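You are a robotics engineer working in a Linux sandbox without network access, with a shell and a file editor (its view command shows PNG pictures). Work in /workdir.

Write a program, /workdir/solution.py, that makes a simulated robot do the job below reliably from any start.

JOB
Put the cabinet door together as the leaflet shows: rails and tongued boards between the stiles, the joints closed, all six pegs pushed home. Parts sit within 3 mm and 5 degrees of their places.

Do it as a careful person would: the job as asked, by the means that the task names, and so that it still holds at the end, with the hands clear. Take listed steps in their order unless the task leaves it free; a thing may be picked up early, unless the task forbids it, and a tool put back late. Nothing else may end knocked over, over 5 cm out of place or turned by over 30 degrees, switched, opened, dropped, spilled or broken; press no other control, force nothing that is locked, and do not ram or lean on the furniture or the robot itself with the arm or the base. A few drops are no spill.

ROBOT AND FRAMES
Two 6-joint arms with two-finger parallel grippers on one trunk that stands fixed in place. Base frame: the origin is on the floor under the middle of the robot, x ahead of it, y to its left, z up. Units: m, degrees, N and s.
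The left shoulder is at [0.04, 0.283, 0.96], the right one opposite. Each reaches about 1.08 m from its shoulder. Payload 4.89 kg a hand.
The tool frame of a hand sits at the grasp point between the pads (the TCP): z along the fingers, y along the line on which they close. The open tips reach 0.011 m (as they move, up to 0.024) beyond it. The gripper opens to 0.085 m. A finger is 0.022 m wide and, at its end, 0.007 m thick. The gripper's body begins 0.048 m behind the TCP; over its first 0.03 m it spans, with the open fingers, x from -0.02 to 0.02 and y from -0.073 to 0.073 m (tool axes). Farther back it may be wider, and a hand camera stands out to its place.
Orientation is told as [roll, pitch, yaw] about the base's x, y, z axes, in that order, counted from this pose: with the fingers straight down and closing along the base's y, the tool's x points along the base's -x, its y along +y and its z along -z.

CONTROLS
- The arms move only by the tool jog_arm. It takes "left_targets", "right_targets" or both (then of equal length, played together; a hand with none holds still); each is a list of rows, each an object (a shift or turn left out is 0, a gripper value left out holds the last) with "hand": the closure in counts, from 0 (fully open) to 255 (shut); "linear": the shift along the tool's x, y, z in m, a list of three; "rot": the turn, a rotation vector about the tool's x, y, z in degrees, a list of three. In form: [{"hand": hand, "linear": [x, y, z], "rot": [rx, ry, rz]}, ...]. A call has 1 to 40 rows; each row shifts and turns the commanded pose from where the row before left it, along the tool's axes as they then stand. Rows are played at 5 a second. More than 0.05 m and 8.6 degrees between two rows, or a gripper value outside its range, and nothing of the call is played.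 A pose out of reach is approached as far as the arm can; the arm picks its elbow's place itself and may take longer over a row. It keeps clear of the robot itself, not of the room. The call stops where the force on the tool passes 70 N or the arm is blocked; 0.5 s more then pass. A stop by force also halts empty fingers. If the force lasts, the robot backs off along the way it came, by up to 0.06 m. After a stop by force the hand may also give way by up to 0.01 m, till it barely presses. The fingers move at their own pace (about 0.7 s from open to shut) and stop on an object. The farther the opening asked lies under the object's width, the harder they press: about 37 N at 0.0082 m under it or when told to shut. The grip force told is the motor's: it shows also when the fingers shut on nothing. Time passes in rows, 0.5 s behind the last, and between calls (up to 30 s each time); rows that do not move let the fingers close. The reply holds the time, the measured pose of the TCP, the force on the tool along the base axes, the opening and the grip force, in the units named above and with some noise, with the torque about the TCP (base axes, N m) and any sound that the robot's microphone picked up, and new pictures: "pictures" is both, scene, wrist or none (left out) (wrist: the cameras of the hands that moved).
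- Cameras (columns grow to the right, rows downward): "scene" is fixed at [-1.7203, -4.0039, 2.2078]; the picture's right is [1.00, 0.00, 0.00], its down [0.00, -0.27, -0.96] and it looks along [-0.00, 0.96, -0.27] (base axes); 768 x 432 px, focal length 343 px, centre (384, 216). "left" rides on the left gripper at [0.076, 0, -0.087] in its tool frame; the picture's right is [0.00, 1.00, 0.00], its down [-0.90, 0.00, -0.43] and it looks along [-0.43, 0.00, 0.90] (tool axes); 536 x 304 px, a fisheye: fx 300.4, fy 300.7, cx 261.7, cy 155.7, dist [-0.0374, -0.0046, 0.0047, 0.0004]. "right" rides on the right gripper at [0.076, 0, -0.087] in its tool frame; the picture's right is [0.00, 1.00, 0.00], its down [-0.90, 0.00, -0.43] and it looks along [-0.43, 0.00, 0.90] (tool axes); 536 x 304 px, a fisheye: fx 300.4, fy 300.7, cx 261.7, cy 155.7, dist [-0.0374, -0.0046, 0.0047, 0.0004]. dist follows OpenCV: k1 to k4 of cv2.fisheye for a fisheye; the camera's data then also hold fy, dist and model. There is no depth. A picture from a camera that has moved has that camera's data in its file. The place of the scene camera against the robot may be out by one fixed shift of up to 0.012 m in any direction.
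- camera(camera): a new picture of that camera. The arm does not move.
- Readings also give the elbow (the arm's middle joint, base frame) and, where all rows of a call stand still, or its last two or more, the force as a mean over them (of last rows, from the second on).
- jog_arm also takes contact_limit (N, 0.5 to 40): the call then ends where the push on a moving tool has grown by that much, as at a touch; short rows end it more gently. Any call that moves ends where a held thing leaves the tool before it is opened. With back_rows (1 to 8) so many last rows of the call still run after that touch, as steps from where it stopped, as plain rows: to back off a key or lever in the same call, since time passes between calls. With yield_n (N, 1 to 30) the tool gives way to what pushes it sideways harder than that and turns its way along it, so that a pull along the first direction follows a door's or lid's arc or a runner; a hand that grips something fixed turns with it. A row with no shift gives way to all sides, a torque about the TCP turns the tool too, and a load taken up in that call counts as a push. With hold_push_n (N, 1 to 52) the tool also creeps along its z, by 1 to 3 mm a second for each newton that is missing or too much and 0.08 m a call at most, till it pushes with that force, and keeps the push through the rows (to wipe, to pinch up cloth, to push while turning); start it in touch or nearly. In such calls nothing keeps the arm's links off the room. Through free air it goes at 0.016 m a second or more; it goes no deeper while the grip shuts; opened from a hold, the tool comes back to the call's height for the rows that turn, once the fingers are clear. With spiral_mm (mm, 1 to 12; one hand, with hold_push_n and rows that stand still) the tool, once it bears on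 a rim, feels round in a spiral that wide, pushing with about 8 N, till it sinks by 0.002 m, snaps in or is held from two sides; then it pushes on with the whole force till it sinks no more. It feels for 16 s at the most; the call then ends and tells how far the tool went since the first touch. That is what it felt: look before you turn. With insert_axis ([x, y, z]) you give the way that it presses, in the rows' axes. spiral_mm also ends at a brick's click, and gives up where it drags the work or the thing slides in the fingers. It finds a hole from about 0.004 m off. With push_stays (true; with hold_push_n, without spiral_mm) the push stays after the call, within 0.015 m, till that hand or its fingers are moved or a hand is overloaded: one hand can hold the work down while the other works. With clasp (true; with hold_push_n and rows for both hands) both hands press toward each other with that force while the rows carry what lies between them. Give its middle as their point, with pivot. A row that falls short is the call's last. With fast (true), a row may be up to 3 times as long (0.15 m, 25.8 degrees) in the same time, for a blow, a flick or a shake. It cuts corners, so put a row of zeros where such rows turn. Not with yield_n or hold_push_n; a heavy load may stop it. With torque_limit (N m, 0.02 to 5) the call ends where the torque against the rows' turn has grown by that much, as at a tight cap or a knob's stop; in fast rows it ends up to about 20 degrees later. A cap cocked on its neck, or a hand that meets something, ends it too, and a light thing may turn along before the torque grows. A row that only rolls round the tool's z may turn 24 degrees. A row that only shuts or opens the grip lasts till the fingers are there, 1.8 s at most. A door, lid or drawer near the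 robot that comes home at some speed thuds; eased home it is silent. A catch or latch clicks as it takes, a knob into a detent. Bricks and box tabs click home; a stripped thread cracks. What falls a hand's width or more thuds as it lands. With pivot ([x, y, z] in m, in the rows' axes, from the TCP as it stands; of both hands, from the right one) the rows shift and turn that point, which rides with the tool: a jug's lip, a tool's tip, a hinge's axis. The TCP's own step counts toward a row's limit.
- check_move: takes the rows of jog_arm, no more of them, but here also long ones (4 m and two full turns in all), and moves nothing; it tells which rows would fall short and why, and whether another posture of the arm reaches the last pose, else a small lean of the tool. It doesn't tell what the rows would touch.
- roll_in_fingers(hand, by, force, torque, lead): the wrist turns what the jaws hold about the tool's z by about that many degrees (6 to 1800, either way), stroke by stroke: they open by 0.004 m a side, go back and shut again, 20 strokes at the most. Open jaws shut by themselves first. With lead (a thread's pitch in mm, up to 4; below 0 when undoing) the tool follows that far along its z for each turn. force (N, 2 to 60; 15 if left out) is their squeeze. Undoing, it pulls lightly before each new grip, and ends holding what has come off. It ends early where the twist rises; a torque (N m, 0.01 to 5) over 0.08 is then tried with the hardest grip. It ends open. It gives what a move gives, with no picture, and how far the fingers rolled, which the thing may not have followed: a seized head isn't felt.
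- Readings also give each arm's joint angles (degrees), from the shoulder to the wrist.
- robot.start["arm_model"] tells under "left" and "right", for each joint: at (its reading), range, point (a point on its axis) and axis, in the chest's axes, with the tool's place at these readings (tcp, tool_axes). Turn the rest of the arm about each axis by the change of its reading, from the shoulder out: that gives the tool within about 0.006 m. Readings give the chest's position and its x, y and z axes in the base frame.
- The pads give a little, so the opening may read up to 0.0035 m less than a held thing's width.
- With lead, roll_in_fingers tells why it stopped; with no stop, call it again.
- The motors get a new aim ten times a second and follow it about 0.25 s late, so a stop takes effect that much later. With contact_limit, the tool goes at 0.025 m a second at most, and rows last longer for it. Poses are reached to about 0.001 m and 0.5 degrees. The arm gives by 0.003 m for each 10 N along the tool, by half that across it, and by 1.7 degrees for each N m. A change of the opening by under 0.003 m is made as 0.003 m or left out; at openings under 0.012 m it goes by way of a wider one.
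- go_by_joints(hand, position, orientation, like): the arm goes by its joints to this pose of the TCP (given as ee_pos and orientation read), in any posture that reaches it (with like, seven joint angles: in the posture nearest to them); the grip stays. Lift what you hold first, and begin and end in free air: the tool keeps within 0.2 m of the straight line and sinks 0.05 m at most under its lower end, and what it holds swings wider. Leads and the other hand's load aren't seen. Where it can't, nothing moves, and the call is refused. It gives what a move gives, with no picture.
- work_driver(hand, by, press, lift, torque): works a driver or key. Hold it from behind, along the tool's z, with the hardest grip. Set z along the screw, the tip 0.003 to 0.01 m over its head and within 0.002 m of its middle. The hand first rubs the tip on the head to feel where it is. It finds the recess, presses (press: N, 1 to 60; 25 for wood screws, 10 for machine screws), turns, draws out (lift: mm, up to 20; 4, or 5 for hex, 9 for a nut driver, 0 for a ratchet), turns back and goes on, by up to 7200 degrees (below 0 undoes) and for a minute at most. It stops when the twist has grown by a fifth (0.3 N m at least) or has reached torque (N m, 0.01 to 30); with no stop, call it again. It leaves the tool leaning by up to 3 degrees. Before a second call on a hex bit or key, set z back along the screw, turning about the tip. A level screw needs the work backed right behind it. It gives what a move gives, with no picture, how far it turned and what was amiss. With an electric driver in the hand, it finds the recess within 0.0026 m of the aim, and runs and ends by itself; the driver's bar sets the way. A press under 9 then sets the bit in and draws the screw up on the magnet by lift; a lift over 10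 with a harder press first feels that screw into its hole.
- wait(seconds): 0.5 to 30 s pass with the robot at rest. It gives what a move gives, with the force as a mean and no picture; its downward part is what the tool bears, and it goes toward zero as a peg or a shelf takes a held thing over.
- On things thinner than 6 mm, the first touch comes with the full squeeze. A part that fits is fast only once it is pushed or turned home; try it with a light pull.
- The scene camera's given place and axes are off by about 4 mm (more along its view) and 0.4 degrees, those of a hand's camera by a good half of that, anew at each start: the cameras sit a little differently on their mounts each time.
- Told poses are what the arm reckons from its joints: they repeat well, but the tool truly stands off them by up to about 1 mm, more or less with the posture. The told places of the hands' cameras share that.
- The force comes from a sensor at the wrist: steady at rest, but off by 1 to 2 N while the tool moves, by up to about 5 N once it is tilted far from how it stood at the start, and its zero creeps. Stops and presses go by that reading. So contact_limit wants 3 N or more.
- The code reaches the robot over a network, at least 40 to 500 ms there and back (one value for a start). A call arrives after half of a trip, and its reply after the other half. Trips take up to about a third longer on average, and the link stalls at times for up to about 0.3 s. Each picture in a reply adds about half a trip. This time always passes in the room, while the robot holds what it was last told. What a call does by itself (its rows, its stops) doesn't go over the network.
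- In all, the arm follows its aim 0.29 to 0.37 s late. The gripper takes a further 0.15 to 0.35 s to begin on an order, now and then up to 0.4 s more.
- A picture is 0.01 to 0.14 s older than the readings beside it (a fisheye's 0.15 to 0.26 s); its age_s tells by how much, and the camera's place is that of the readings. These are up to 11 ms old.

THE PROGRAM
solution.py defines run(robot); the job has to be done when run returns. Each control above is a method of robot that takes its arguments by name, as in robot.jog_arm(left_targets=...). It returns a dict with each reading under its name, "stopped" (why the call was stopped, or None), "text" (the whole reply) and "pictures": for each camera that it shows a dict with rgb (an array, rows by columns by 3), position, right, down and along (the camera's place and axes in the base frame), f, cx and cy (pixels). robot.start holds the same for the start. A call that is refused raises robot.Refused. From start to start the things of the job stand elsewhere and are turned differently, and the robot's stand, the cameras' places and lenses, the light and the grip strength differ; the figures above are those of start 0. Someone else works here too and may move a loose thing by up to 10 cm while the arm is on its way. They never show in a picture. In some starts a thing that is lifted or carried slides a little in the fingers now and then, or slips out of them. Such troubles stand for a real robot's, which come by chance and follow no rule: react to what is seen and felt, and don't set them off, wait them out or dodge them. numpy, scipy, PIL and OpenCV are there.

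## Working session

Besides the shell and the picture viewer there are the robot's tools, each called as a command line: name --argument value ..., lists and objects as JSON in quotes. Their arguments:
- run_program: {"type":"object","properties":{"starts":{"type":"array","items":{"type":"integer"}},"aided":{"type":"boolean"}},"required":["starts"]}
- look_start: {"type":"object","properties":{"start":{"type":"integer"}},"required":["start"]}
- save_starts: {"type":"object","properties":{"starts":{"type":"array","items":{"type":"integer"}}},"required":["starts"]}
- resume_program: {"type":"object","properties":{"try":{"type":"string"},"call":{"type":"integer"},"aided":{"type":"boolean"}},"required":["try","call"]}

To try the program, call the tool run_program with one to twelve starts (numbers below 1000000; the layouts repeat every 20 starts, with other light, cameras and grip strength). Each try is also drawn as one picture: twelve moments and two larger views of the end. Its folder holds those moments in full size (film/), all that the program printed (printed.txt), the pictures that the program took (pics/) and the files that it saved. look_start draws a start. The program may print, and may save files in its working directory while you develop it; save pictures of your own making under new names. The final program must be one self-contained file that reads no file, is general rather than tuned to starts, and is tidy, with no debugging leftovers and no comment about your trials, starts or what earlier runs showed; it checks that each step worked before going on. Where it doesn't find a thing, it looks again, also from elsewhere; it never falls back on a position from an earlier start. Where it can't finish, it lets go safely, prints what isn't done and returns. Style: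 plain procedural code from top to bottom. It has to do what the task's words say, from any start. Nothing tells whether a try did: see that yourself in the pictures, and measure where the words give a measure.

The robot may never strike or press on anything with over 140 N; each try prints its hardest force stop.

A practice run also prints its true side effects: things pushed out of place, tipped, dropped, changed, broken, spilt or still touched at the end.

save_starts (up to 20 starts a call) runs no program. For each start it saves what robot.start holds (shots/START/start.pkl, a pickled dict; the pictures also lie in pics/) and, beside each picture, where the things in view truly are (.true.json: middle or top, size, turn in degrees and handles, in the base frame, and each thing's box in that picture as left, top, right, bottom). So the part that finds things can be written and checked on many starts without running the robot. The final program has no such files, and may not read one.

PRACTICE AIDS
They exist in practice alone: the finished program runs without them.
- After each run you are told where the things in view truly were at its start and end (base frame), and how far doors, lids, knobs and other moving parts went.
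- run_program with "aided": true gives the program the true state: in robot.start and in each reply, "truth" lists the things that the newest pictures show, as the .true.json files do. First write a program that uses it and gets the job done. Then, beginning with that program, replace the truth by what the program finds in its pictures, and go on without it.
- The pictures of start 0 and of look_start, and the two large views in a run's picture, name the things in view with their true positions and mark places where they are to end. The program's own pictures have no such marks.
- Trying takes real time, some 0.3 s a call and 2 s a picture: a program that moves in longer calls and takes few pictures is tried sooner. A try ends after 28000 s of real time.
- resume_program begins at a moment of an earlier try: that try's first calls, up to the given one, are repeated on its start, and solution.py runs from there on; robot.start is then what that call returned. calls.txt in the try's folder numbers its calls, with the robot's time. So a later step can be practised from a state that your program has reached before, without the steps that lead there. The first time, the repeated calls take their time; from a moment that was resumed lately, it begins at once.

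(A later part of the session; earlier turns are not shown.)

```bash
cd /workdir && cat src/00_head.py src/10_arm.py src/20_vision.py
```

```text
"""Assembles the cabinet door: stile, three rails, four boards, knobbed stile, six pegs.

The hand cameras find the parts by fitting their known outlines to the pictures. The door
is built flat at the bench's near edge: one hand backs it up while the other presses.

A part's pose is (x, y, yaw) on the bench, followed by (lift, pitch, roll) if it has fallen on
to other parts. Its own x runs along its length, and the groove of a stile faces its own +y.
A pose of a tool is a 4 x 4 frame. Units: m, radians and N.
"""
import contextlib
import functools
import itertools
from dataclasses import dataclass, replace
from types import SimpleNamespace

import cv2
import numpy as np
from scipy.ndimage import gaussian_filter1d, map_coordinates
from scipy.spatial.transform import Rotation

UP = np.array([0.0, 0.0, 1.0])
DEGREE = np.pi / 180
HANDS = ("left", "right")
SIDE = {"left": 1, "right": -1}
OTHER = {"left": "right", "right": "left"}

# Length, width and height of the parts, and their details.
SIZE = {
    "plain stile": (0.352, 0.044, 0.022),
    "knobbed stile": (0.352, 0.044, 0.022),
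    "peg block": (0.228, 0.048, 0.020),
    "rail": (0.180, 0.044, 0.022),
    "board": (0.136, 0.051, 0.0155),
    "peg": (0.036, 0.010, 0.010),
    "crosswise peg": (0.010, 0.036, 0.010),
}
COUNT = {"plain stile": 1, "knobbed stile": 1, "peg block": 1, "rail": 3, "board": 4}
JOINTS = (-0.148, 0.0, 0.148)
HOLE_Y, HOLE_RADIUS = 0.006, 0.0053
KNOB = (0.074, -0.003, 0.045)
SHOULDER, TENON_HOLE, TENON_WIDTH, TENON_TOP, TENON_TIP = 0.060, 0.076, 0.030, 0.0155, 0.0135
SLOTS = (-0.095, -0.057, -0.019, 0.019, 0.057, 0.095)
PEG_LENGTH, PEG_WIDTH, PEG_TOP_IN_BLOCK = *SIZE["peg"][:2], 0.046

# What the program knows at the moment; filled in by run().
S = SimpleNamespace()


class Trouble(Exception):
    """A step did not work out."""


@dataclass(eq=False)
class Part:
    """A loose part, or the plain stile with all that has been joined to it.

    offset is the pose in the door's frame of a part that has entered the door but is not yet home.
    """
    kind: str
    pose: np.ndarray
    boxes: list
    points: np.ndarray
    normals: np.ndarray
    lost: bool = False
    offset: np.ndarray = None


# ---------------------------------------------------------------- geometry

def wrap(angle, period=2 * np.pi):
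    return (angle + period / 2) % period - period / 2


def unit(vectors):
    return vectors / np.linalg.norm(vectors, axis=-1, keepdims=True)


def heading(angle):
    return np.stack([np.cos(angle), np.sin(angle), 0 * angle], -1)


def bearing(vector):
    return np.arctan2(vector[..., 1], vector[..., 0])


def turn(angle):
    c, s = np.cos(angle), np.sin(angle)
    return np.array([[c, -s, 0], [s, c, 0], [0, 0, 1.0]])


def placement(pose):
    """The origin and the axes of a part in this pose."""
    if len(pose) == 3:
        return np.array([pose[0], pose[1], S.bench]), turn(pose[2])
    x, y, yaw, lift, pitch, roll = pose
    return np.array([x, y, S.bench + lift]), Rotation.from_euler("xyz", [roll, pitch, yaw]).as_matrix()


def to_world(pose, points):
    """Points of a part in the base frame."""
    origin, axes = placement(pose)
    return np.asarray(points, float) @ axes.T + origin


def to_local(pose, points):
    origin, axes = placement(pose)
    return (np.asarray(points, float) - origin) @ axes


def compose(pose, offset):
    x, y, _ = to_world(pose, [offset[0], offset[1], 0])
    return np.array([x, y, pose[2] + offset[2]])


def relative(pose, other):
    x, y, _ = to_local(pose[:3], [other[0], other[1], 0])
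    return np.array([x, y, wrap(other[2] - pose[2])])


def centre_of(part):
    return to_world(part.pose[:3], [0, 0, 0])


def propped(part):
    return len(part.pose) > 3


def box_corners(box):
    return np.array(list(itertools.product(*zip(*box))))


def box_points(box, spacing):
    ticks = [np.linspace(low, high, int(np.ceil((high - low) / spacing)) + 1) for low, high in zip(*box)]
    return np.stack(np.meshgrid(*ticks), -1).reshape(-1, 3)


def grown(box, along, across):
    return tuple(np.add(corner, [sign * along, sign * across, 0]) for corner, sign in zip(box, (-1, 1)))


def corners_of(part):
    return to_world(part.pose, np.concatenate([box_corners(box) for box in part.boxes]))


def covered(parts, points):
    """Which points lie, seen from above, on one of these parts."""
    inside = np.zeros(np.shape(points)[:-1], bool)
    for part in parts:
        local = to_local(part.pose, points)[..., :2]
        for low, high in part.boxes:
            inside |= ((local > low[:2]) & (local < high[:2])).all(-1)
    return inside


# ---------------------------------------------------------------- parts

def post(x, y, radius, height):
    return (x - radius, y - radius, 0), (x + radius, y + radius, height)


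def boxes_of(kind):
    """The solid of a part as boxes (low corner, high corner) in its own frame."""
    length, width, height = SIZE[kind]
    if kind in ("rail", "board"):
        end = TENON_WIDTH if kind == "rail" else width
        return [((-SHOULDER, -width / 2, 0), (SHOULDER, width / 2, height)),
                ((-length / 2, -end / 2, 0), (length / 2, end / 2, TENON_TIP))]
    boxes = [((-length / 2, -width / 2, 0), (length / 2, width / 2, height))]
    if kind == "knobbed stile":
        boxes.append(post(KNOB[0], KNOB[1], 0.014, 0.048))
    if kind == "peg block":
        boxes += [post(x, 0, 0.006, PEG_TOP_IN_BLOCK) for x in SLOTS]
    return boxes


def holes_of(kind):
    if kind.endswith("stile"):
        return np.array([(x, HOLE_Y, SIZE[kind][2]) for x in JOINTS])
    if kind == "rail":
        return np.array([(x, 0, TENON_TOP) for x in (-TENON_HOLE, TENON_HOLE)])
    return np.zeros((0, 3))


def outline_of(kind):
    """Points on the top edges of a part, and at each the direction from light to dark."""
    length, width, height = SIZE[kind]
    x, y, t = length / 2, width / 2, TENON_WIDTH / 2
    if kind == "rail":
        lines = [((SHOULDER, y), (-SHOULDER, y), height), ((x, -t), (x, t), TENON_TIP),
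                 ((x, t), (SHOULDER, t), TENON_TOP), ((SHOULDER, -t), (x, -t), TENON_TOP),
                 ((SHOULDER, t), (SHOULDER, y), height), ((SHOULDER, -y), (SHOULDER, -t), height)]
    elif kind == "board":
        lines = [((SHOULDER, y), (-SHOULDER, y), height), ((x, -y), (x, y), TENON_TIP)]
    else:
        lines = [((x, y), (-x, y), height), ((x, -y), (x, y), height)]
    points, normals = [], []
    for (a, b, z), sign in itertools.product(lines, (1, -1)):
        a, b = sign * np.array(a), sign * np.array(b)
        span = np.linalg.norm(b - a)
        along = (b - a) / span
        for s in np.linspace(0.0025, span - 0.0025, max(2, int(span / (0.004 if span > 0.06 else 0.002)))):
            points.append([*(a + along * s), z])
            normals.append([along[1], -along[0], 0])
    for hole, angle in itertools.product(holes_of(kind), np.arange(16) * np.pi / 8):
        points.append(hole + HOLE_RADIUS * heading(angle))
        normals.append(-heading(angle))
    return np.array(points), np.array(normals)


def new_part(kind, pose):
    return Part(kind, np.array(pose, float), boxes_of(kind), *outline_of(kind))


def parts_of(kind):
    return [part for part in S.parts if part.kind == kind]


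def parts_but(*others):
    return [part for part in S.parts if part not in others]


def known_parts(without=None):
    return [part for part in S.parts if not part.lost and part is not without]


def move_along():
    """A part that has entered the door goes where the door goes."""
    for part in S.parts:
        if part.offset is not None:
            part.pose, part.lost = compose(S.door.pose, part.offset), S.door.lost


def exposed(part, others):
    """Which points of a part's outline lie neither on nor right beside the others. A hole in its top always shows."""
    points = to_world(part.pose, part.points)
    dark = to_world(part.pose, part.points + 0.0045 * part.normals)
    holes = covered([part], dark) & (part.points[:, 2] > TENON_TOP + 0.001)
    return holes | ~(covered(others, points) | covered(others, dark))


# ---------------------------------------------------------------- arms

FINGERS_DOWN = np.diag([-1.0, 1.0, -1.0])
ARM_BASE = {hand: np.array([0.06, 0.42 * SIDE[hand], 0.96]) for hand in HANDS}
CAMERA = np.array([0.076, 0, -0.087])
OPEN, SHUT = 0.0853, 0.0
OPENINGS = (0, 0.0089, 0.0111, 0.0181, 0.032, 0.045, 0.0522, 0.0583, 0.0684, 0.0724, 0.0853)
CLOSURES = (255, 230, 220, 200, 160, 120, 100, 80, 50, 40, 0)
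FINGER_HALF = 0.011
LANDING_ERROR = np.diag([0.0003] * 3 + [0.15 * DEGREE] * 3) ** 2


def finger_reach(width):
    """How far the finger tips stand beyond the TCP at an opening."""
    return np.interp(width, [0.018, 0.032, 0.044, 0.052, 0.068, 0.085], [0.024, 0.0233, 0.0219, 0.0206, 0.0168, 0.011])


def finger_boxes(width):
    """The fingers and their links as boxes in the tool frame."""
    tip, half, boxes = finger_reach(width), width / 2, []
    for low, high in (((-FINGER_HALF, half, tip - 0.015), (FINGER_HALF, half + 0.008, tip)),
                      ((-FINGER_HALF, half, tip - 0.038), (FINGER_HALF, half + 0.015, tip - 0.015)),
                      ((-0.018, half - 0.006, tip - 0.06), (0.018, half + 0.031, tip - 0.038)),
                      ((-0.02, half - 0.006, -0.078), (0.02, half + 0.032, tip - 0.052))):
        boxes += [(low, high), ((low[0], -high[1], low[2]), (high[0], -low[1], high[2]))]
    return boxes


@functools.lru_cache
def hand_points(width):
    """Points all over the fingers, the gripper's body and the camera."""
    body = [((-0.02, -0.036, -0.078), (0.02, 0.036, -0.046)), ((-0.045, -0.065, -0.24), (0.045, 0.065, -0.078)),
            ((0.04, -0.025, -0.125), (0.098, 0.025, -0.074))]
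    return np.concatenate([box_points(box, 0.012) for box in finger_boxes(width)] + [box_points(box, 0.024) for box in body])


def make_frame(position, axes):
    frame = np.eye(4)
    frame[:3, :3], frame[:3, 3] = axes, position
    return frame


def part_frame(pose):
    return make_frame(*placement(pose))


def tool_frame(position, yaw, ahead=0.0, aside=0.0):
    """A pose of the tool whose fingers lean away from its camera (ahead) and to its left (aside)."""
    return make_frame(position, turn(yaw) @ Rotation.from_rotvec([aside, -ahead, 0]).as_matrix() @ FINGERS_DOWN)


def leaning_frame(yaw, lean, toward):
    """A pose of the tool at the origin whose fingers lean toward a bearing."""
    return tool_frame(np.zeros(3), yaw, lean * np.cos(toward - yaw), lean * np.sin(toward - yaw))


def tip_pose(point, yaw, lean, toward):
    """The pose of the tool at which the lowest spot of the shut finger tips is at this point."""
    frame = leaning_frame(yaw, lean, toward)
    points = transform(frame, hand_points(SHUT))
    return shifted(frame, point - points[points[:, 2] < points[:, 2].min() + 0.001].mean(0))


def shifted(frames, shift):
    frames = np.array(frames)
    frames[..., :3, 3] += shift
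    return frames


def transform(frames, points):
    return points @ np.swapaxes(frames[..., :3, :3], -1, -2) + frames[..., None, :3, 3]


def posture(hand, frames):
    """The arm's bearing, its stretch, the height of its first wrist joint and the roll of its last."""
    wrist = frames[..., :3, 3] - 0.242 * frames[..., :3, 2] - ARM_BASE[hand]
    swing = bearing(wrist) + SIDE[hand] * np.arcsin(0.134 / np.maximum(np.linalg.norm(wrist[..., :2], axis=-1), 0.134))
    link = unit(np.cross(frames[..., :3, 2], heading(swing + np.pi / 2)))
    wrist = wrist - 0.1 * link
    stretch = np.hypot(np.sum(wrist * heading(swing), -1), wrist[..., 2])
    roll = np.arctan2(np.sum(link * frames[..., :3, 1], -1), -np.sum(link * frames[..., :3, 0], -1))
    return swing, stretch, wrist[..., 2] + ARM_BASE[hand][2], roll


def slack(hand, frames):
    """How far the arm stays from its limits at these poses; below 0 is out of reach."""
    _, stretch, height, roll = posture(hand, frames)
    return np.min([0.808 - stretch, stretch - 0.22, height - S.bench - 0.115, 0.2 * (165 * DEGREE - np.abs(roll))], axis=0)


def arm_balls(hand, frame):
    """Balls (x, y, z, radius) that fill an arm whose tool is at this pose."""
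    swing, stretch, height, _ = posture(hand, frame)
    base, inward, (x, _, z, tcp) = ARM_BASE[hand], -SIDE[hand] * heading(swing + np.pi / 2), frame[:3].T
    rise = np.arcsin(np.clip((height - base[2]) / stretch, -1, 1))
    bend = np.arccos(np.clip((0.425 ** 2 + stretch ** 2 - 0.392 ** 2) / (2 * 0.425 * stretch), -1, 1))
    wrist, elbow = (base + length * (np.cos(angle) * heading(swing) + np.sin(angle) * UP)
                    for length, angle in ((stretch, rise), (0.425, rise + bend)))
    links = [(base + 0.138 * inward, elbow + 0.138 * inward, 0.088), (elbow + 0.138 * inward, elbow, 0.07),
             (elbow, wrist, 0.06), (wrist, wrist + 0.134 * inward, 0.053), (wrist + 0.134 * inward, tcp - 0.242 * z, 0.056),
             (tcp - 0.242 * z, tcp - 0.05 * z, 0.054), (tcp - 0.1 * z, tcp - 0.1 * z + 0.076 * x, 0.025)]
    return np.concatenate([np.linspace([*a, radius], [*b, radius], 10) for a, b, radius in links])


def arm_gap(hand, frames, other_frames):
    """The least room between the two arms, each at any of its poses."""
    a, b = (np.concatenate([arm_balls(h, frame) for frame in poses]) for h, poses in ((hand, frames), (OTHER[hand], other_frames)))
    return (np.linalg.norm(a[:, None, :3] - b[:, :3], axis=-1) - a[:, None, 3] - b[:, 3]).min()


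def tool_numbers(hand, frame):
    """Position, yaw and leans as tool_frame takes them, with the yaw counted as the wrist turns."""
    x, y, z = frame[:3, 2]
    level = np.hypot(x, y) + 1e-12
    lean = np.array([x, y, 0]) / level * np.arctan2(level, -z)
    yaw = bearing(-Rotation.from_rotvec(np.cross(lean, -UP)).apply(frame[:3, 0]))
    swing, _, _, roll = posture(hand, frame)
    return np.array([*frame[:3, 3], swing - roll + wrap(yaw - swing + roll), *(lean @ turn(yaw))[:2]])


def line(hand, start, end, step=0.04):
    """Poses in even steps from after start up to end."""
    a, b = tool_numbers(hand, start), tool_numbers(hand, end)
    count = max(np.linalg.norm((b - a)[:3]) / step, np.linalg.norm((b - a)[3:]) / (7 * DEGREE), 1)
    return [tool_frame(numbers[:3], *numbers[3:]) for numbers in np.linspace(a, b, int(np.ceil(count)) + 1)[1:]]


def tool_pose(hand):
    axes = Rotation.from_euler("xyz", S.reading[hand + "_orientation"], degrees=True).as_matrix() @ FINGERS_DOWN
    return make_frame(S.reading[hand + "_ee_pos"], axes)


def tool_force(hand):
    return np.array(S.reading[hand + "_contact_force"])


def opening(hand):
    return S.reading[hand + "_gripper_width"]


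def take_hold(hand, part, grasp):
    """Notes that the hand holds a part. The grasp is the tool's pose in the part's frame."""
    load = np.concatenate([box_points(grown(box, 0.005, 0.005), 0.011) for box in part.boxes])
    points = np.concatenate([hand_points(SIZE[part.kind][1]), transform(np.linalg.inv(grasp), load)])
< truncated lines 385-411 >
...frame(aim[:3, 3] + change[:3], Rotation.from_rotvec(change[3:]).as_matrix() @ aim[:3, :3])
    S.doubt[hand] = doubt - gain @ doubt, aim[:3, 3]


def move(hand, frames, width=None, **options):
    """Plays the poses as rows, and tells whether the tool got to the last one without a stop."""
    closure = {} if width is None else {"hand": int(round(np.interp(width, OPENINGS, CLOSURES)))}
    for first in range(0, len(frames), 40):
        rows, aim = [], S.aim[hand]
        for frame in frames[first:first + 40]:
            step, aim = np.linalg.inv(aim) @ frame, frame
            rot = Rotation.from_matrix(step[:3, :3]).as_rotvec(degrees=True)
            rows.append({"linear": step[:3, 3].round(7).tolist(), "rot": rot.round(5).tolist(), **closure})
        S.reading = S.robot.jog_arm(**{hand + "_targets": rows}, **options)
        drift = 0.004 + 0.02 * np.linalg.norm((aim - S.aim[hand])[:3, 3])
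        S.aim[hand], S.scene = aim, aim[:3, 3] * [1, 1, 0] + S.bench * UP
        if S.reading["stopped"]:
            other_aim = S.aim[OTHER[hand]]
            for each in HANDS:
                reset_aim(each)
            harmless = "left the tool" in S.reading["stopped"] and (holds(hand) or not S.held[hand])
            return harmless and resume(hand, other_aim, frames[first:], width, **options)
        give, off = np.linalg.norm(tool_force(hand)), miss(hand)
        if np.linalg.norm(off[:3]) > drift + 0.0006 * give or np.linalg.norm(off[3:]) > (2.5 + 0.15 * give) * DEGREE:
            reset_aim(hand)
            return False
    return True


def resume(hand, other_aim, frames, width, **options):
    """Goes on with a move that ended only because empty fingers came off something they had been touching.

    Any stop lets both arms go slack, so the other hand first takes up its push again.
    """
    if np.linalg.norm((other_aim - S.aim[OTHER[hand]])[:3, 3]) > 0.0025:
        go(OTHER[hand], other_aim, 0.004)
    nearest = np.argmin([np.linalg.norm((frame - S.aim[hand])[:3]) for frame in frames])
    return move(hand, line(hand, S.aim[hand], frames[nearest], 0.006) + list(frames[nearest + 1:]), width, **options)


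def go(hand, target, step=0.04, width=None, **options):
    """A straight move."""
    return move(hand, line(hand, S.aim[hand], target, step), width, **options)


def land(hand, frame):
    """Makes up for the error with which the tool has come to a pose in free air."""
    reset_aim(hand)
    if np.linalg.norm((S.aim[hand] - frame)[:3, 3]) > 0.0004:
        go(hand, frame)


def set_fingers(hand, width):
    move(hand, [S.aim[hand]], width)


def touch_down(hand, frame):
    """Lowers the tool gently on to what it should meet near this pose, and tells whether it met it."""
    return not move(hand, line(hand, S.aim[hand], shifted(frame, 0.008 * UP), 0.005)
                    + line(hand, shifted(frame, 0.008 * UP), shifted(frame, -0.009 * UP), 0.0012), contact_limit=4)


# ---------------------------------------------------------------- pictures

# Weights of the colours: wood is lighter than the bench, and yellower, which shows also in the hand's own shadow.
WOOD_LIGHT, WOOD_TINT = np.float32([0.35, 0.85, -0.2]), np.float32([-0.3, 1, -0.7])


def make_view(picture, hand, frame, width):
    """A hand camera's picture with all that the fitting needs."""
    rgb = picture["rgb"].astype(np.float32)
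    u, _, v = np.linalg.svd([picture["right"], picture["down"], picture["along"]])
    view = SimpleNamespace(hand=hand, rgb=rgb, light=cv2.GaussianBlur(np.maximum(rgb @ WOOD_LIGHT, 0), (0, 0), 0.6),
                           told_position=np.array(picture["position"]), told_axes=u @ v, dist=picture["dist"],
                           focal=np.array([picture["f"], picture["fy"]]), centre=np.array([picture["cx"], picture["cy"]]))
    view.tint = np.log(cv2.GaussianBlur(rgb, (0, 0), 1.3) + 12) @ WOOD_TINT
    correct_view(view)
    hidden = np.zeros(rgb.shape[:2], np.uint8)
    for box in finger_boxes(width):
        pixels = project(view, transform(frame, box_corners(box)))
        cv2.fillConvexPoly(hidden, cv2.convexHull(np.round(pixels).astype(np.int32)), 1)
    view.clear = 1 - cv2.dilate(hidden, np.ones((13, 13), np.uint8))
    view.clear[:2] = view.clear[-2:] = view.clear[:, :2] = view.clear[:, -2:] = 0
    return view


def correct_view(view):
    """Applies the measured error of the camera's mount: a shift and a turn in its own axes."""
    mount = S.mount[view.hand]
    view.position = view.told_position + mount[:3] @ view.told_axes
    view.axes = Rotation.from_rotvec(mount[3:]).as_matrix().T @ view.told_axes


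def project(view, points):
    local = (points - view.position) @ view.axes.T
    radius = np.hypot(local[..., 0], local[..., 1]) + 1e-12
    angle = np.minimum(np.arctan2(radius, local[..., 2]), 1.5)
    k, square = view.dist, angle ** 2
    bent = angle * (1 + square * (k[0] + square * (k[1] + square * (k[2] + square * k[3]))))
    return local[..., :2] * (bent / radius)[..., None] * view.focal + view.centre


def sample(image, pixels, order=1):
    return map_coordinates(image, [pixels[..., 1], pixels[..., 0]], order=order, mode="nearest")


def in_sight(view, points, parts=()):
    """Which points are in the picture and hidden neither by the fingers nor by these parts."""
    seen = sample(view.clear, project(view, points), 0) > 0
    for part in parts:
        start = to_local(part.pose, points)
        ray = to_local(part.pose, view.position) - start
        ray[np.abs(ray) < 1e-9] = 1e-9
        for low, high in part.boxes:
            a, b = (np.array(low) - start) / ray, (np.array(high) - start) / ray
            enter, leave = np.minimum(a, b).max(-1), np.maximum(a, b).min(-1)
            seen &= (leave < np.maximum(enter, 0.004)) | (enter > 1)
    return seen


def visible_outline(view, part, others):
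    """The points and normals of a part's outline at which a view should show an edge."""
    near = [p for p in others if p is not part and np.linalg.norm(p.pose[:2] - part.pose[:2]) < 0.4]
    points, normals = to_world(part.pose, part.points), part.normals @ placement(part.pose)[1].T
    steep = view.position[2] - S.bench > 0.35 * np.linalg.norm(points - view.position, axis=1)
    keep = steep & in_sight(view, points) & exposed(part, near)
    for out in (-0.003, 0, 0.003):
        keep[keep] = in_sight(view, (points + out * normals)[keep] + 0.0003 * UP, near + [part])
    return points[keep], normals[keep]


def find_edges(view, points, normals, reach):
    """Looks for edges within reach of these outline points.

    Gives how far each edge is off (pixels), how that changes as the point moves,
    and whether an edge was found at all.
    """
    pixels = project(view, points)
    slopes = np.stack([(project(view, points + 1e-5 * axis) - pixels) / 1e-5 for axis in np.eye(3)], -1)
    along = np.einsum("nij,nj->ni", slopes, np.cross(UP, normals))
    across = along[:, ::-1] * [1, -1] / np.linalg.norm(along, axis=1, keepdims=True)
    scale = np.einsum("ni,nij,nj->n", across, slopes, normals)
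    across *= np.sign(scale)[:, None]
    limit = np.clip(np.abs(scale) * reach, 1.5, 14)
    steps = np.arange(-34, 35) * 0.5
    light, tint = (sample(image, pixels[:, None] + steps[:, None] * across[:, None]) for image in (view.light, view.tint))
    light_falls, tint_falls = (-2 * gaussian_filter1d(profile, 1.2, axis=1, order=1) for profile in (light, tint))
    skyline = (np.sum((view.position - points) * normals, 1) < 0.01) & (light.min(1) > 0.15 * light.max(1))
    falls = np.maximum(light_falls, 0) + 6 * skyline[:, None] * tint_falls * (light + 26)
    peaks = (falls >= np.roll(falls, 1, 1)) & (falls > np.roll(falls, -1, 1)) & (np.abs(steps) <= limit[:, None])
    best = np.argmax(falls * peaks * (1 - 0.5 * (steps / limit[:, None]) ** 2), axis=1).clip(1, len(steps) - 2)
    rows = np.arange(len(points))
    before, peak, after = (falls[rows, best + i] for i in (-1, 0, 1))
    offsets = steps[best] + 0.25 * (before - after) / np.minimum(before - 2 * peak + after, -1e-6)
    found = peaks[rows, best] & (peak > (0.038 + 0.017 * skyline) * (light[rows, best] + 26))
    return offsets, np.einsum("ni,nij->nj", across, slopes), found


def fit(views, parts, others=(), calibrate=False, reaches=(0.007, 0.004, 0.002, 0.002)):
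    """Moves the parts' poses onto the edges in the pictures.

    With calibrate, the errors of the camera mounts are fitted as well.
    """
    columns = np.cumsum([0] + [len(part.pose) for part in parts] + [6, 6])
    stiffness = np.concatenate([[1e5, 1e5, 1e3, 1e5, 1e3, 1e2][:len(part.pose)] for part in parts] + [np.full(12, 1e6)])
    for reach in reaches:
        blocks = []
        for view, (i, part) in itertools.product(views, enumerate(parts)):
            points, normals = visible_outline(view, part, [*parts, *others])
            offsets, slopes, found = find_edges(view, points, normals, reach)
            points, offsets, slopes = points[found], offsets[found], slopes[found]
            origin, axes = placement(part.pose)
            rows, turning = np.zeros((len(points), columns[-1])), np.cross(points - origin, slopes)
            effects = [slopes[:, :2], turning[:, 2], slopes[:, 2], turning @ heading(part.pose[2] + np.pi / 2), turning @ axes[:, 0]]
            rows[:, columns[i]:columns[i + 1]] = np.column_stack(effects)[:, :len(part.pose)]
            if calibrate:
                k = columns[len(parts) + HANDS.index(view.hand)]
                rows[:, k:k + 3] = -slopes @ view.axes.T
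                rows[:, k + 3:k + 6] = -np.cross(points - view.position, slopes) @ view.axes.T
            blocks.append((rows, offsets))
        rows, offsets = (np.concatenate(block) for block in zip(*blocks))
        pull, step = np.zeros(columns[-1]), np.zeros(columns[-1])
        if calibrate:
            pull[-12:] = -np.concatenate([S.mount[hand] for hand in HANDS])
        for spread in np.geomspace(reach * 700, 0.4, 5):
            weighted = rows.T / (1 + ((offsets - rows @ step) / spread) ** 2)
            step = np.linalg.solve(weighted @ rows + np.diag(stiffness), weighted @ offsets + stiffness * pull)
        for i, part in enumerate(parts):
            part.pose = part.pose + step[columns[i]:columns[i + 1]]
        if calibrate:
            for hand, change in zip(HANDS, step[-12:].reshape(2, 6)):
                S.mount[hand] = S.mount[hand] + change
            for view in views:
                correct_view(view)


def match(views, part, others):
    """How well the pictures bear out a part's pose, along and across it (0 to 1), and how much of it they show."""
    hits, totals, most = np.zeros(2), np.zeros(2), 0
    for view in views:
        points, normals = visible_outline(view, part, others)
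        offsets, slopes, found = find_edges(view, points, normals, 0.002)
        near = np.abs(offsets) < np.maximum(1.0, 0.0014 * np.abs(np.sum(slopes * normals, 1)))
        way = np.abs(normals @ turn(part.pose[2]))[:, :2] > 0.7
        hits, totals, most = hits + way[found & near].sum(0), totals + way.sum(0), max(most, len(points))
    shares = [hit / total for hit, total in zip(hits, totals) if total >= 8]
    return min(shares, default=0.0), most / len(part.points) * (len(shares) == 2)


def shade(views, part, spots):
    """How bright spots on a part are against its top, or NaN where no view shows them."""
    points = to_world(part.pose, np.reshape(spots, (-1, 3)))
    top = to_world(part.pose, part.points - 0.004 * part.normals)
    shades = np.full(len(points), np.nan)
    for view in sorted(views, key=lambda v: -np.linalg.norm(v.position[:2] - part.pose[:2])):
        shown = top[in_sight(view, top)]
        if len(shown) > 20:
            light = sample(view.light, project(view, points)) / np.median(sample(view.light, project(view, shown)))
            shades = np.where(in_sight(view, points), light, shades)
    return shades


def plane_grid(centre, half, step, height):
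    ticks = np.arange(-half, half, step)
    return np.stack(np.broadcast_arrays(centre[0] + ticks[None], centre[1] + ticks[:, None], S.bench + height), -1)


def rectified(view, image, grid):
    """A picture laid onto a level grid, and how much each cell counts."""
    u, v = np.moveaxis(project(view, grid).astype(np.float32), -1, 0)
    clear = cv2.remap(view.clear, u, v, cv2.INTER_NEAREST)
    distance = np.linalg.norm(grid - view.position, axis=-1)
    weight = cv2.erode(clear, np.ones((5, 5), np.uint8)) * ((view.position[2] - grid[..., 2]) / distance ** 2) ** 4
    return cv2.remap(image, u, v, cv2.INTER_LINEAR, borderMode=cv2.BORDER_REPLICATE), weight.astype(np.float32)


def mosaic(views, grid):
    """The logarithm of the colours on a level grid, or NaN where no view shows it."""
    colours, total = np.zeros(grid.shape), np.zeros(grid.shape[:2])
    for view in views:
        image, weight = rectified(view, np.log(view.rgb + 10), grid)
        colours, total = colours + image * weight[..., None] ** 2, total + weight ** 2
    return colours / np.where(total > 0, total, np.nan)[..., None]


def likely_poses(views, part, centre, radius, count):
    """The poses around a place at which the outline of a part best matches the pictures."""
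    step, size = 0.0025, np.linalg.norm(part.points[:, :2], axis=1).max()
    grid = plane_grid(centre, radius + size, step, SIZE[part.kind][2] - 0.002)
    slopes, total = np.zeros((2, *grid.shape[:2]), np.float32), np.zeros(grid.shape[:2], np.float32)
    for view in views:
        image, weight = rectified(view, np.log(view.light + 10), grid)
        slope = np.array(np.gradient(cv2.GaussianBlur(image, (0, 0), 0.8))[::-1])
        slopes += weight * slope / np.sqrt((slope ** 2).sum(0) + 0.06 ** 2)
        total += weight
    slopes = [cv2.GaussianBlur(slope / (total + 1e-9), (0, 0), 0.7) for slope in slopes]
    half, lopsided = int(size / step) + 4, abs(part.points[:, 1].mean()) > 0.005
    score, best_yaw = np.full(total.shape, -1, np.float32), np.zeros(total.shape)
    for yaw in np.arange(0, np.pi * (1 + lopsided), 0.006 / size):
        cells = np.round(part.points @ turn(yaw).T / step).astype(int) + half
        likeness = 0
        for axis, slope in enumerate(slopes):
            kernel = np.zeros((2 * half + 1, 2 * half + 1), np.float32)
            np.add.at(kernel, (cells[:, 1], cells[:, 0]), -(part.normals @ turn(yaw).T)[:, axis] / len(cells))
            likeness = likeness + cv2.filter2D(slope, -1, kernel, borderType=cv2.BORDER_CONSTANT)
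        best_yaw[likeness > score] = yaw
        score = np.maximum(score, likeness)
    score[(np.linalg.norm(grid[..., :2] - centre[:2], axis=-1) > radius) | covered(known_parts(), grid)] = -1
    poses = []
    while len(poses) < count and score.max() > 0.15:
        cell = np.unravel_index(score.argmax(), score.shape)
        poses.append(np.array([*grid[cell][:2], best_yaw[cell]]))
        score[np.linalg.norm(grid[..., :2] - grid[cell][:2], axis=-1) < 0.02] = -1
    return poses
```

```bash
cd /workdir && sed -n 140,175p src/10_arm.py; cat src/30_route.py src/40_find.py
```

```text
def take_hold(hand, part, grasp):
    """Notes that the hand holds a part. The grasp is the tool's pose in the part's frame."""
    load = np.concatenate([box_points(grown(box, 0.005, 0.005), 0.011) for box in part.boxes])
    points = np.concatenate([hand_points(SIZE[part.kind][1]), transform(np.linalg.inv(grasp), load)])
    S.held[hand], part.offset = SimpleNamespace(part=part, grasp=grasp, points=points), None


def holds(hand):
    return bool(S.held[hand]) and opening(hand) > SIZE[S.held[hand].part.kind][1] - 0.004


def miss(hand):
    """How far the tool stands from its aim: a shift and a turn."""
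    aim, pose = S.aim[hand], tool_pose(hand)
    return np.concatenate([pose[:3, 3] - aim[:3, 3], Rotation.from_matrix(pose[:3, :3] @ aim[:3, :3].T).as_rotvec()])


def reset_aim(hand):
    S.aim[hand] = tool_pose(hand)
    S.doubt[hand] = 20 * LANDING_ERROR, S.aim[hand][:3, 3]


def refine_aim(hand):
    """Rows count from the commanded pose. Averaging the landings in free air tells where that really is."""
    (doubt, place), aim = S.doubt[hand], S.aim[hand]
    lever = np.eye(6)
    lever[:3, 3:] = np.cross(aim[:3, 3] - place, np.eye(3))
    doubt = lever @ doubt @ lever.T + 0.02 * LANDING_ERROR
    gain = doubt @ np.linalg.inv(doubt + LANDING_ERROR)
    change = gain @ miss(hand)
    S.aim[hand] = make_frame(aim[:3, 3] + change[:3], Rotation.from_rotvec(change[3:]).as_matrix() @ aim[:3, :3])
    S.doubt[hand] = doubt - gain @ doubt, aim[:3, 3]


def move(hand, frames, width=None, **options):
# ---------------------------------------------------------------- ways through the air

HOVER = 0.075
MAP_CORNER, MAP_SHAPE, TALL = np.array([-0.6, -1.4]), (2200, 2800), 255


def map_cells(points):
    """The cells, a millimetre wide, of the maps of the room."""
    cells = np.clip((points[..., :2] - MAP_CORNER) * 1000, 0, np.array(MAP_SHAPE) - 1).astype(np.int32)
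    return cells[..., 0], cells[..., 1]


def paint(room, points, value):
    x, y = map_cells(points)
    cv2.fillConvexPoly(room, cv2.convexHull(np.stack([y, x], -1)), value)


def height_map(parts):
    """How high (mm) these parts, and the things that don't belong to the job, stand on the bench."""
    heights = S.obstacles.copy()
    solids = [to_world(part.pose, box_corners(grown(box, 0.001, 0.001))) for part in parts for box in part.boxes]
    for corners in sorted(solids, key=lambda solid: solid[:, 2].max()):
        paint(heights, corners, round((corners[:, 2].max() - S.bench) * 1000))
    return heights


def clearance(frames, points, heights):
    """How far the lowest of these points of the tool stays above the things on the bench."""
    world = transform(frames, points)
    return (world[..., 2] - S.bench - heights[map_cells(world)] / 1000).min(-1)


def route(hand, start, end, points, heights, gap=0.025):
    """Poses that lead up, across with a gap over all things, and down; None if there is no such way.

    Where the straight way is barred, the tool makes its turn nearer to its arm.
    """
    middle = (start[:3, 3] + end[:3, 3]) / 2
    inward = [S.hub - middle] + [(home(hand)[:3, 3] - middle) * share for share in (0.3, 0.6)]
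    detours = [[make_frame(middle + way * [1, 1, 0], frame[:3, :3]) for frame in (start, end)] for way in inward]
    for detour in [[]] + detours:
        corners = [start, *detour, end]
        across = np.array([start] + [f for a, b in zip(corners, corners[1:]) for f in line(hand, a, b, 0.015)])
        level = (across[:, 2, 3] - clearance(across, points, heights)).max() + gap
        corners = [start] + [shifted(frame, max(level - frame[2, 3], 0) * UP) for frame in corners] + [end]
        frames = []
        for a, b in zip(corners, corners[1:]):
            if not np.allclose(a, b):
                frames += line(hand, a, b) + [b]
        frames.append(end)
        if level < S.bench + 0.2 and slack(hand, np.array(frames)).min() > min(slack(hand, start), 0) - 0.004:
            return frames
    return None


def home(hand):
    """Where a hand waits, out of the other's way."""
    x, y, _ = ARM_BASE[hand] + turn(S.ahead) @ [0.42, -0.05 * SIDE[hand], 0]
    return tool_frame([x, y, S.bench + 0.26], S.ahead)


def way_to(hand, target):
    stand_back(hand)
    held = S.held[hand]
    points, heights = (held.points, height_map(parts_but(held.part))) if held else (hand_points(OPEN), height_map(S.parts))
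    frames = route(hand, S.aim[hand], target, points, heights)
    if frames is None:
        raise Trouble(f"there is no way for the {hand} hand")
    return frames


def follow(hand, frames, width):
    held = S.held[hand]
    arrived = move(hand, frames, None if held else width)
    if held and not holds(hand):
        raise Trouble(f"the {held.part.kind} slipped out of the fingers")
    if not arrived:
        raise Trouble(f"the {hand} hand did not get through")
    refine_aim(hand)


def travel(hand, target, width=OPEN, alone=True):
    """Takes a hand through the air, with what it holds. The other one goes home first, unless both work together and have room."""
    frames, other = way_to(hand, target), [S.aim[OTHER[hand]]]
    if alone or arm_gap(hand, frames, other) < min(arm_gap(hand, [S.aim[hand]], other), 0.003):
        park(OTHER[hand])
    follow(hand, frames + [target], width)


def stand_back(hand):
    """If the hand stands at the door, it makes up for what it has given way, and then comes off."""
    if S.backing and S.backing.hand == hand:
        frame, clear, S.backing = S.backing.frame, shifted(S.backing.frame, S.backing.retreat), None
        move(hand, line(hand, S.aim[hand], frame, 0.003) + [frame, frame, clear, clear]
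             + line(hand, clear, shifted(clear, HOVER * UP), 0.025))


def park(hand):
    if np.linalg.norm((S.aim[hand] - home(hand))[:3, 3]) > 0.03:
        follow(hand, way_to(hand, home(hand)), OPEN)


# ---------------------------------------------------------------- finding the parts

CLEAR_SIGHT = np.array([-np.sin(15 * DEGREE), 0, np.cos(15 * DEGREE)])
GOOD_MATCH, FAIR_MATCH, POOR_MATCH = 0.6, 0.42, 0.2


def take_view(hand):
    picture = S.robot.camera(camera=hand)["pictures"][hand]
    return make_view(picture, hand, tool_pose(hand), opening(hand))


def viewpoint(point, height, hands=HANDS, swivel=0.0, least_lean=0):
    """The hand and the most upright pose from which a camera at this height has a clear sight of a point."""
    heights = height_map(S.parts)
    hands = sorted(hands, key=lambda hand: np.linalg.norm(point - ARM_BASE[hand]))
    for lean, hand in itertools.product(np.arange(least_lean, 45, 8) * DEGREE, hands):
        frame = leaning_frame(S.ahead + swivel, lean, bearing(point - ARM_BASE[hand]))
        ray = frame[:3, :3] @ CLEAR_SIGHT
        frame[:3, 3] = point + ray * height / ray[2] - frame[:3, :3] @ CAMERA
        if slack(hand, frame) > 0.01 and clearance(frame, hand_points(OPEN), heights) > 0.02:
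            return hand, frame
    return None


def views_of(point, height, **how):
    """A view of a point on the bench as a list, which is empty where no arm gets there."""
    found = viewpoint(point, height, **how)
    if not found:
        return []
    travel(*found)
    return [take_view(found[0])]


def plausible(views, part):
    """Whether the part could lie at its pose, and a stile has or lacks the knob there as it should."""
    if covered(known_parts(part), to_world(part.pose, part.points - 0.008 * part.normals)).mean() > 0.3:
        return False
    if not part.kind.endswith("stile"):
        return True
    shades = shade(views, part, [KNOB, (-KNOB[0], -KNOB[1], KNOB[2])])
    return shades[0] < 0.6 if part.kind == "knobbed stile" else np.all(shades > 0.6)


def search(views, centre, radius, least=GOOD_MATCH):
    """Looks for all lost parts in these views, the long ones first."""
    for kind in COUNT:
        lost = [part for part in parts_of(kind) if part.lost and part.offset is None]
        if not lost:
            continue
        free = exposed(lost[0], [part for part in S.parts if part.offset is not None and lost[0] is S.door])
        model, finds = replace(lost[0], points=lost[0].points[free], normals=lost[0].normals[free]), []
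        for pose, flip in itertools.product(likely_poses(views, model, centre, radius, len(lost) + 4),
                                            (0, np.pi) if kind.endswith("stile") else (0,)):
            trial = replace(model, pose=pose + [0, 0, flip])
            fit(views, [trial], known_parts())
            share, shown = match(views, trial, known_parts())
            if share > least and shown > 0.5:
                finds.append((share, trial))
        for _, trial in sorted(finds, key=lambda find: -find[0]):
            if lost and plausible(views, trial):
                part = min(lost, key=lambda p: np.linalg.norm(p.pose[:2] - trial.pose[:2]))
                part.pose, part.lost = trial.pose, False
                lost.remove(part)
        move_along()


def update(views, parts, focus=None):
    """Refits those of the parts that these views show well. Those that are not where they were count as lost."""
    for part in sorted((p for p in parts if not p.lost and p.offset is None), key=lambda p: p is not focus):
        before, least = part.pose, 0.12 if part is focus else 0.35
        if any(len(visible_outline(view, part, known_parts())[0]) > least * len(part.points) for view in views):
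            fit(views, [part], known_parts(part))
            share, shown = match(views, part, known_parts())
            if share < FAIR_MATCH:
                part.pose, part.lost = before, shown > 0.5 or part is focus
        elif part is focus:
            part.lost = True
    move_along()


def sweep(sides):
    """Views of the near and the far half of the bench, at these distances to the left of the kit's middle."""
    views = []
    for i, side in enumerate(sides):
        for depth, lean in ((-0.13, -12), (0.14, 8))[::(-1) ** i]:
            views += views_of(S.middle + turn(S.ahead) @ [depth, side, 0], 0.4, least_lean=lean)
    return views


def find_lost():
    """Looks again for the lost parts: where they last lay, then from other sides, then all over the bench."""
    for swivel, height in ((0, 0.32), (50 * DEGREE, 0.28), (-50 * DEGREE, 0.36)):
        for part in S.parts:
            views = views_of(centre_of(part), height, swivel=swivel) if part.lost else []
            if views:
                update(views, S.parts)
                search(views, centre_of(part), 0.2)
    if any(part.lost for part in S.parts):
        views = sweep((0.3, 0.1, -0.1, -0.3))
        update(views, S.parts)
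        search(views, S.middle, 0.65)
    for part in S.parts:
        if part.lost:
            raise Trouble(f"a {part.kind} is not to be found")


def find_edge(views):
    """The bench's near edge: the bearing of its inward normal, and its distance from the robot."""
    corners = np.concatenate([corners_of(part) for part in known_parts()])
    step, middle = 0.003, corners.mean(0)
    grid = plane_grid(middle, 0.6, step, 0)
    colours, best = mosaic(views, grid), (0, S.ahead, (corners @ heading(S.ahead)).min())
    for ahead in S.ahead + np.arange(-25, 25, 0.5) * DEGREE:
        inward, along = heading(ahead), heading(ahead + np.pi / 2)
        depths = (corners @ inward).min() + np.arange(-0.18, 0.006, step)
        points = depths[:, None, None] * inward + (middle @ along + np.arange(-0.35, 0.35, 0.01))[:, None] * along
        rows = np.stack([sample(colours[..., c], (points - grid[0, 0])[..., :2] / step) for c in range(3)], -1)
        contrast = np.median(np.nan_to_num(np.linalg.norm(rows[2:] - rows[:-2], axis=-1)), axis=1)
        best = max(best, (contrast.max(), ahead, depths[contrast.argmax() + 1]))
    return best[1:]


def map_bench(views):
    """Notes where parts may be laid down, and where the leaflet and other strange things stand."""
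    S.ahead, S.edge = find_edge(views)
    origin, step = [0, 0, S.ahead], 0.005
    S.hub = to_world(origin, [S.edge + 0.03, to_local(origin, S.middle)[1], 0])
    corners = to_local(origin, np.concatenate([corners_of(part) for part in known_parts()]))
    (_, right, _), (far, left, _) = corners.min(0), corners.max(0)
    grid = plane_grid(S.middle, 0.75, step, 0)
    depth, side, _ = np.moveaxis(to_local(origin, grid), -1, 0)
    light = np.nan_to_num(mosaic(views, grid)[..., 1:].mean(-1))
    bare = (depth > S.edge + 0.04) & (cv2.dilate(covered(known_parts(), grid).astype(np.uint8), np.ones((11, 11))) == 0)
    usual = np.median(light[bare & (depth < far) & (side > right) & (side < left)])
    for _ in range(13):
        if abs(np.median(light[(depth > S.edge + 0.02) & (depth < far) & (np.abs(side - right + 0.015) < step)]) - usual) < 0.4:
            right -= 0.01
    S.off_bench = np.ones(MAP_SHAPE, np.uint8)
    paint(S.off_bench, to_world(origin, box_corners(((S.edge - 0.005, right, 0), (far + 0.04, left + 0.02, 0)))), 0)
    bright = cv2.morphologyEx((bare & (light > usual + 0.45)).astype(np.uint8), cv2.MORPH_CLOSE, np.ones((9, 9)))
    bright = cv2.morphologyEx(bright, cv2.MORPH_OPEN, np.ones((5, 5)))
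    count, labels = cv2.connectedComponents(cv2.dilate(bright, np.ones((9, 9))))
    for label in range(1, count):
        paint(S.obstacles, grid[labels * bright == label], TALL)
    S.obstacles = cv2.dilate(S.obstacles, np.ones((11, 11)))


def feel_bench():
    """Measures the bench's height by touching a free spot with the shut fingers."""
    hand = min(HANDS, key=lambda h: np.linalg.norm(S.middle - ARM_BASE[h]))
    spots = plane_grid(S.middle, 0.2, 0.02, 0).reshape(-1, 3)
    for spot in sorted(spots, key=lambda point: np.linalg.norm(point - S.hub - 0.1 * heading(S.ahead))):
        frame = tool_frame(spot + finger_reach(SHUT) * UP, S.ahead)
        on_bench = not S.off_bench[map_cells(spot + box_corners(post(0, 0, 0.03, 0)))].any()
        if on_bench and slack(hand, frame) > 0.03 and not covered(S.parts, spot + box_points(post(0, 0, 0.035, 0), 0.01)).any():
            travel(hand, shifted(frame, 0.07 * UP), SHUT)
            if touch_down(hand, frame):
                height = S.aim[hand][2, 3] - finger_reach(SHUT)
                S.bench = height if abs(height - S.bench) < 0.008 else S.bench
            go(hand, shifted(frame, 0.07 * UP))
            return


def look_here(hand, part):
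    """Refits a part, and what else is in sight, from where the hand stands."""
    view = take_view(hand)
    update([view], S.parts, part)
    if part.lost:
        raise Trouble(f"the {part.kind} is not where it was")
    return view


def survey():
    """Finds the parts and the bench, and measures how the cameras sit on the hands."""
    views = sweep([0.0])
    search(views, S.middle, 0.45, least=0.1)
    stiles = [centre_of(part) for part in known_parts() if part.kind.endswith("stile")]
    if stiles:
        S.ahead, _ = find_edge(views)
        S.middle = to_world([0, 0, S.ahead], [0.82, np.mean(stiles, 0) @ heading(S.ahead + np.pi / 2), 0])
    views += sweep([0.26]) + sweep([-0.12, -0.32])
    search(views, S.middle, 0.65, least=0.1)
    if not known_parts():
        raise Trouble("no part of the door is in sight")
    fit(views, known_parts(), calibrate=True, reaches=(0.007, 0.005, 0.004, 0.003, 0.002))
    for part in known_parts():
        part.lost = part.kind.endswith("stile") or match(views, part, known_parts())[0] < GOOD_MATCH
    search(views, S.middle, 0.65)
    find_lost()
    map_bench(views)
    for hand in HANDS[::-1]:
        for swivel, height in ((85, 0.21), (0, 0.19), (-85, 0.21)):
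            views += views_of(centre_of(parts_of("knobbed stile")[0]), height, hands=[hand], swivel=swivel * DEGREE)
    feel_bench()
    fit(views, S.parts, calibrate=True, reaches=(0.004, 0.003, 0.002, 0.002))
```

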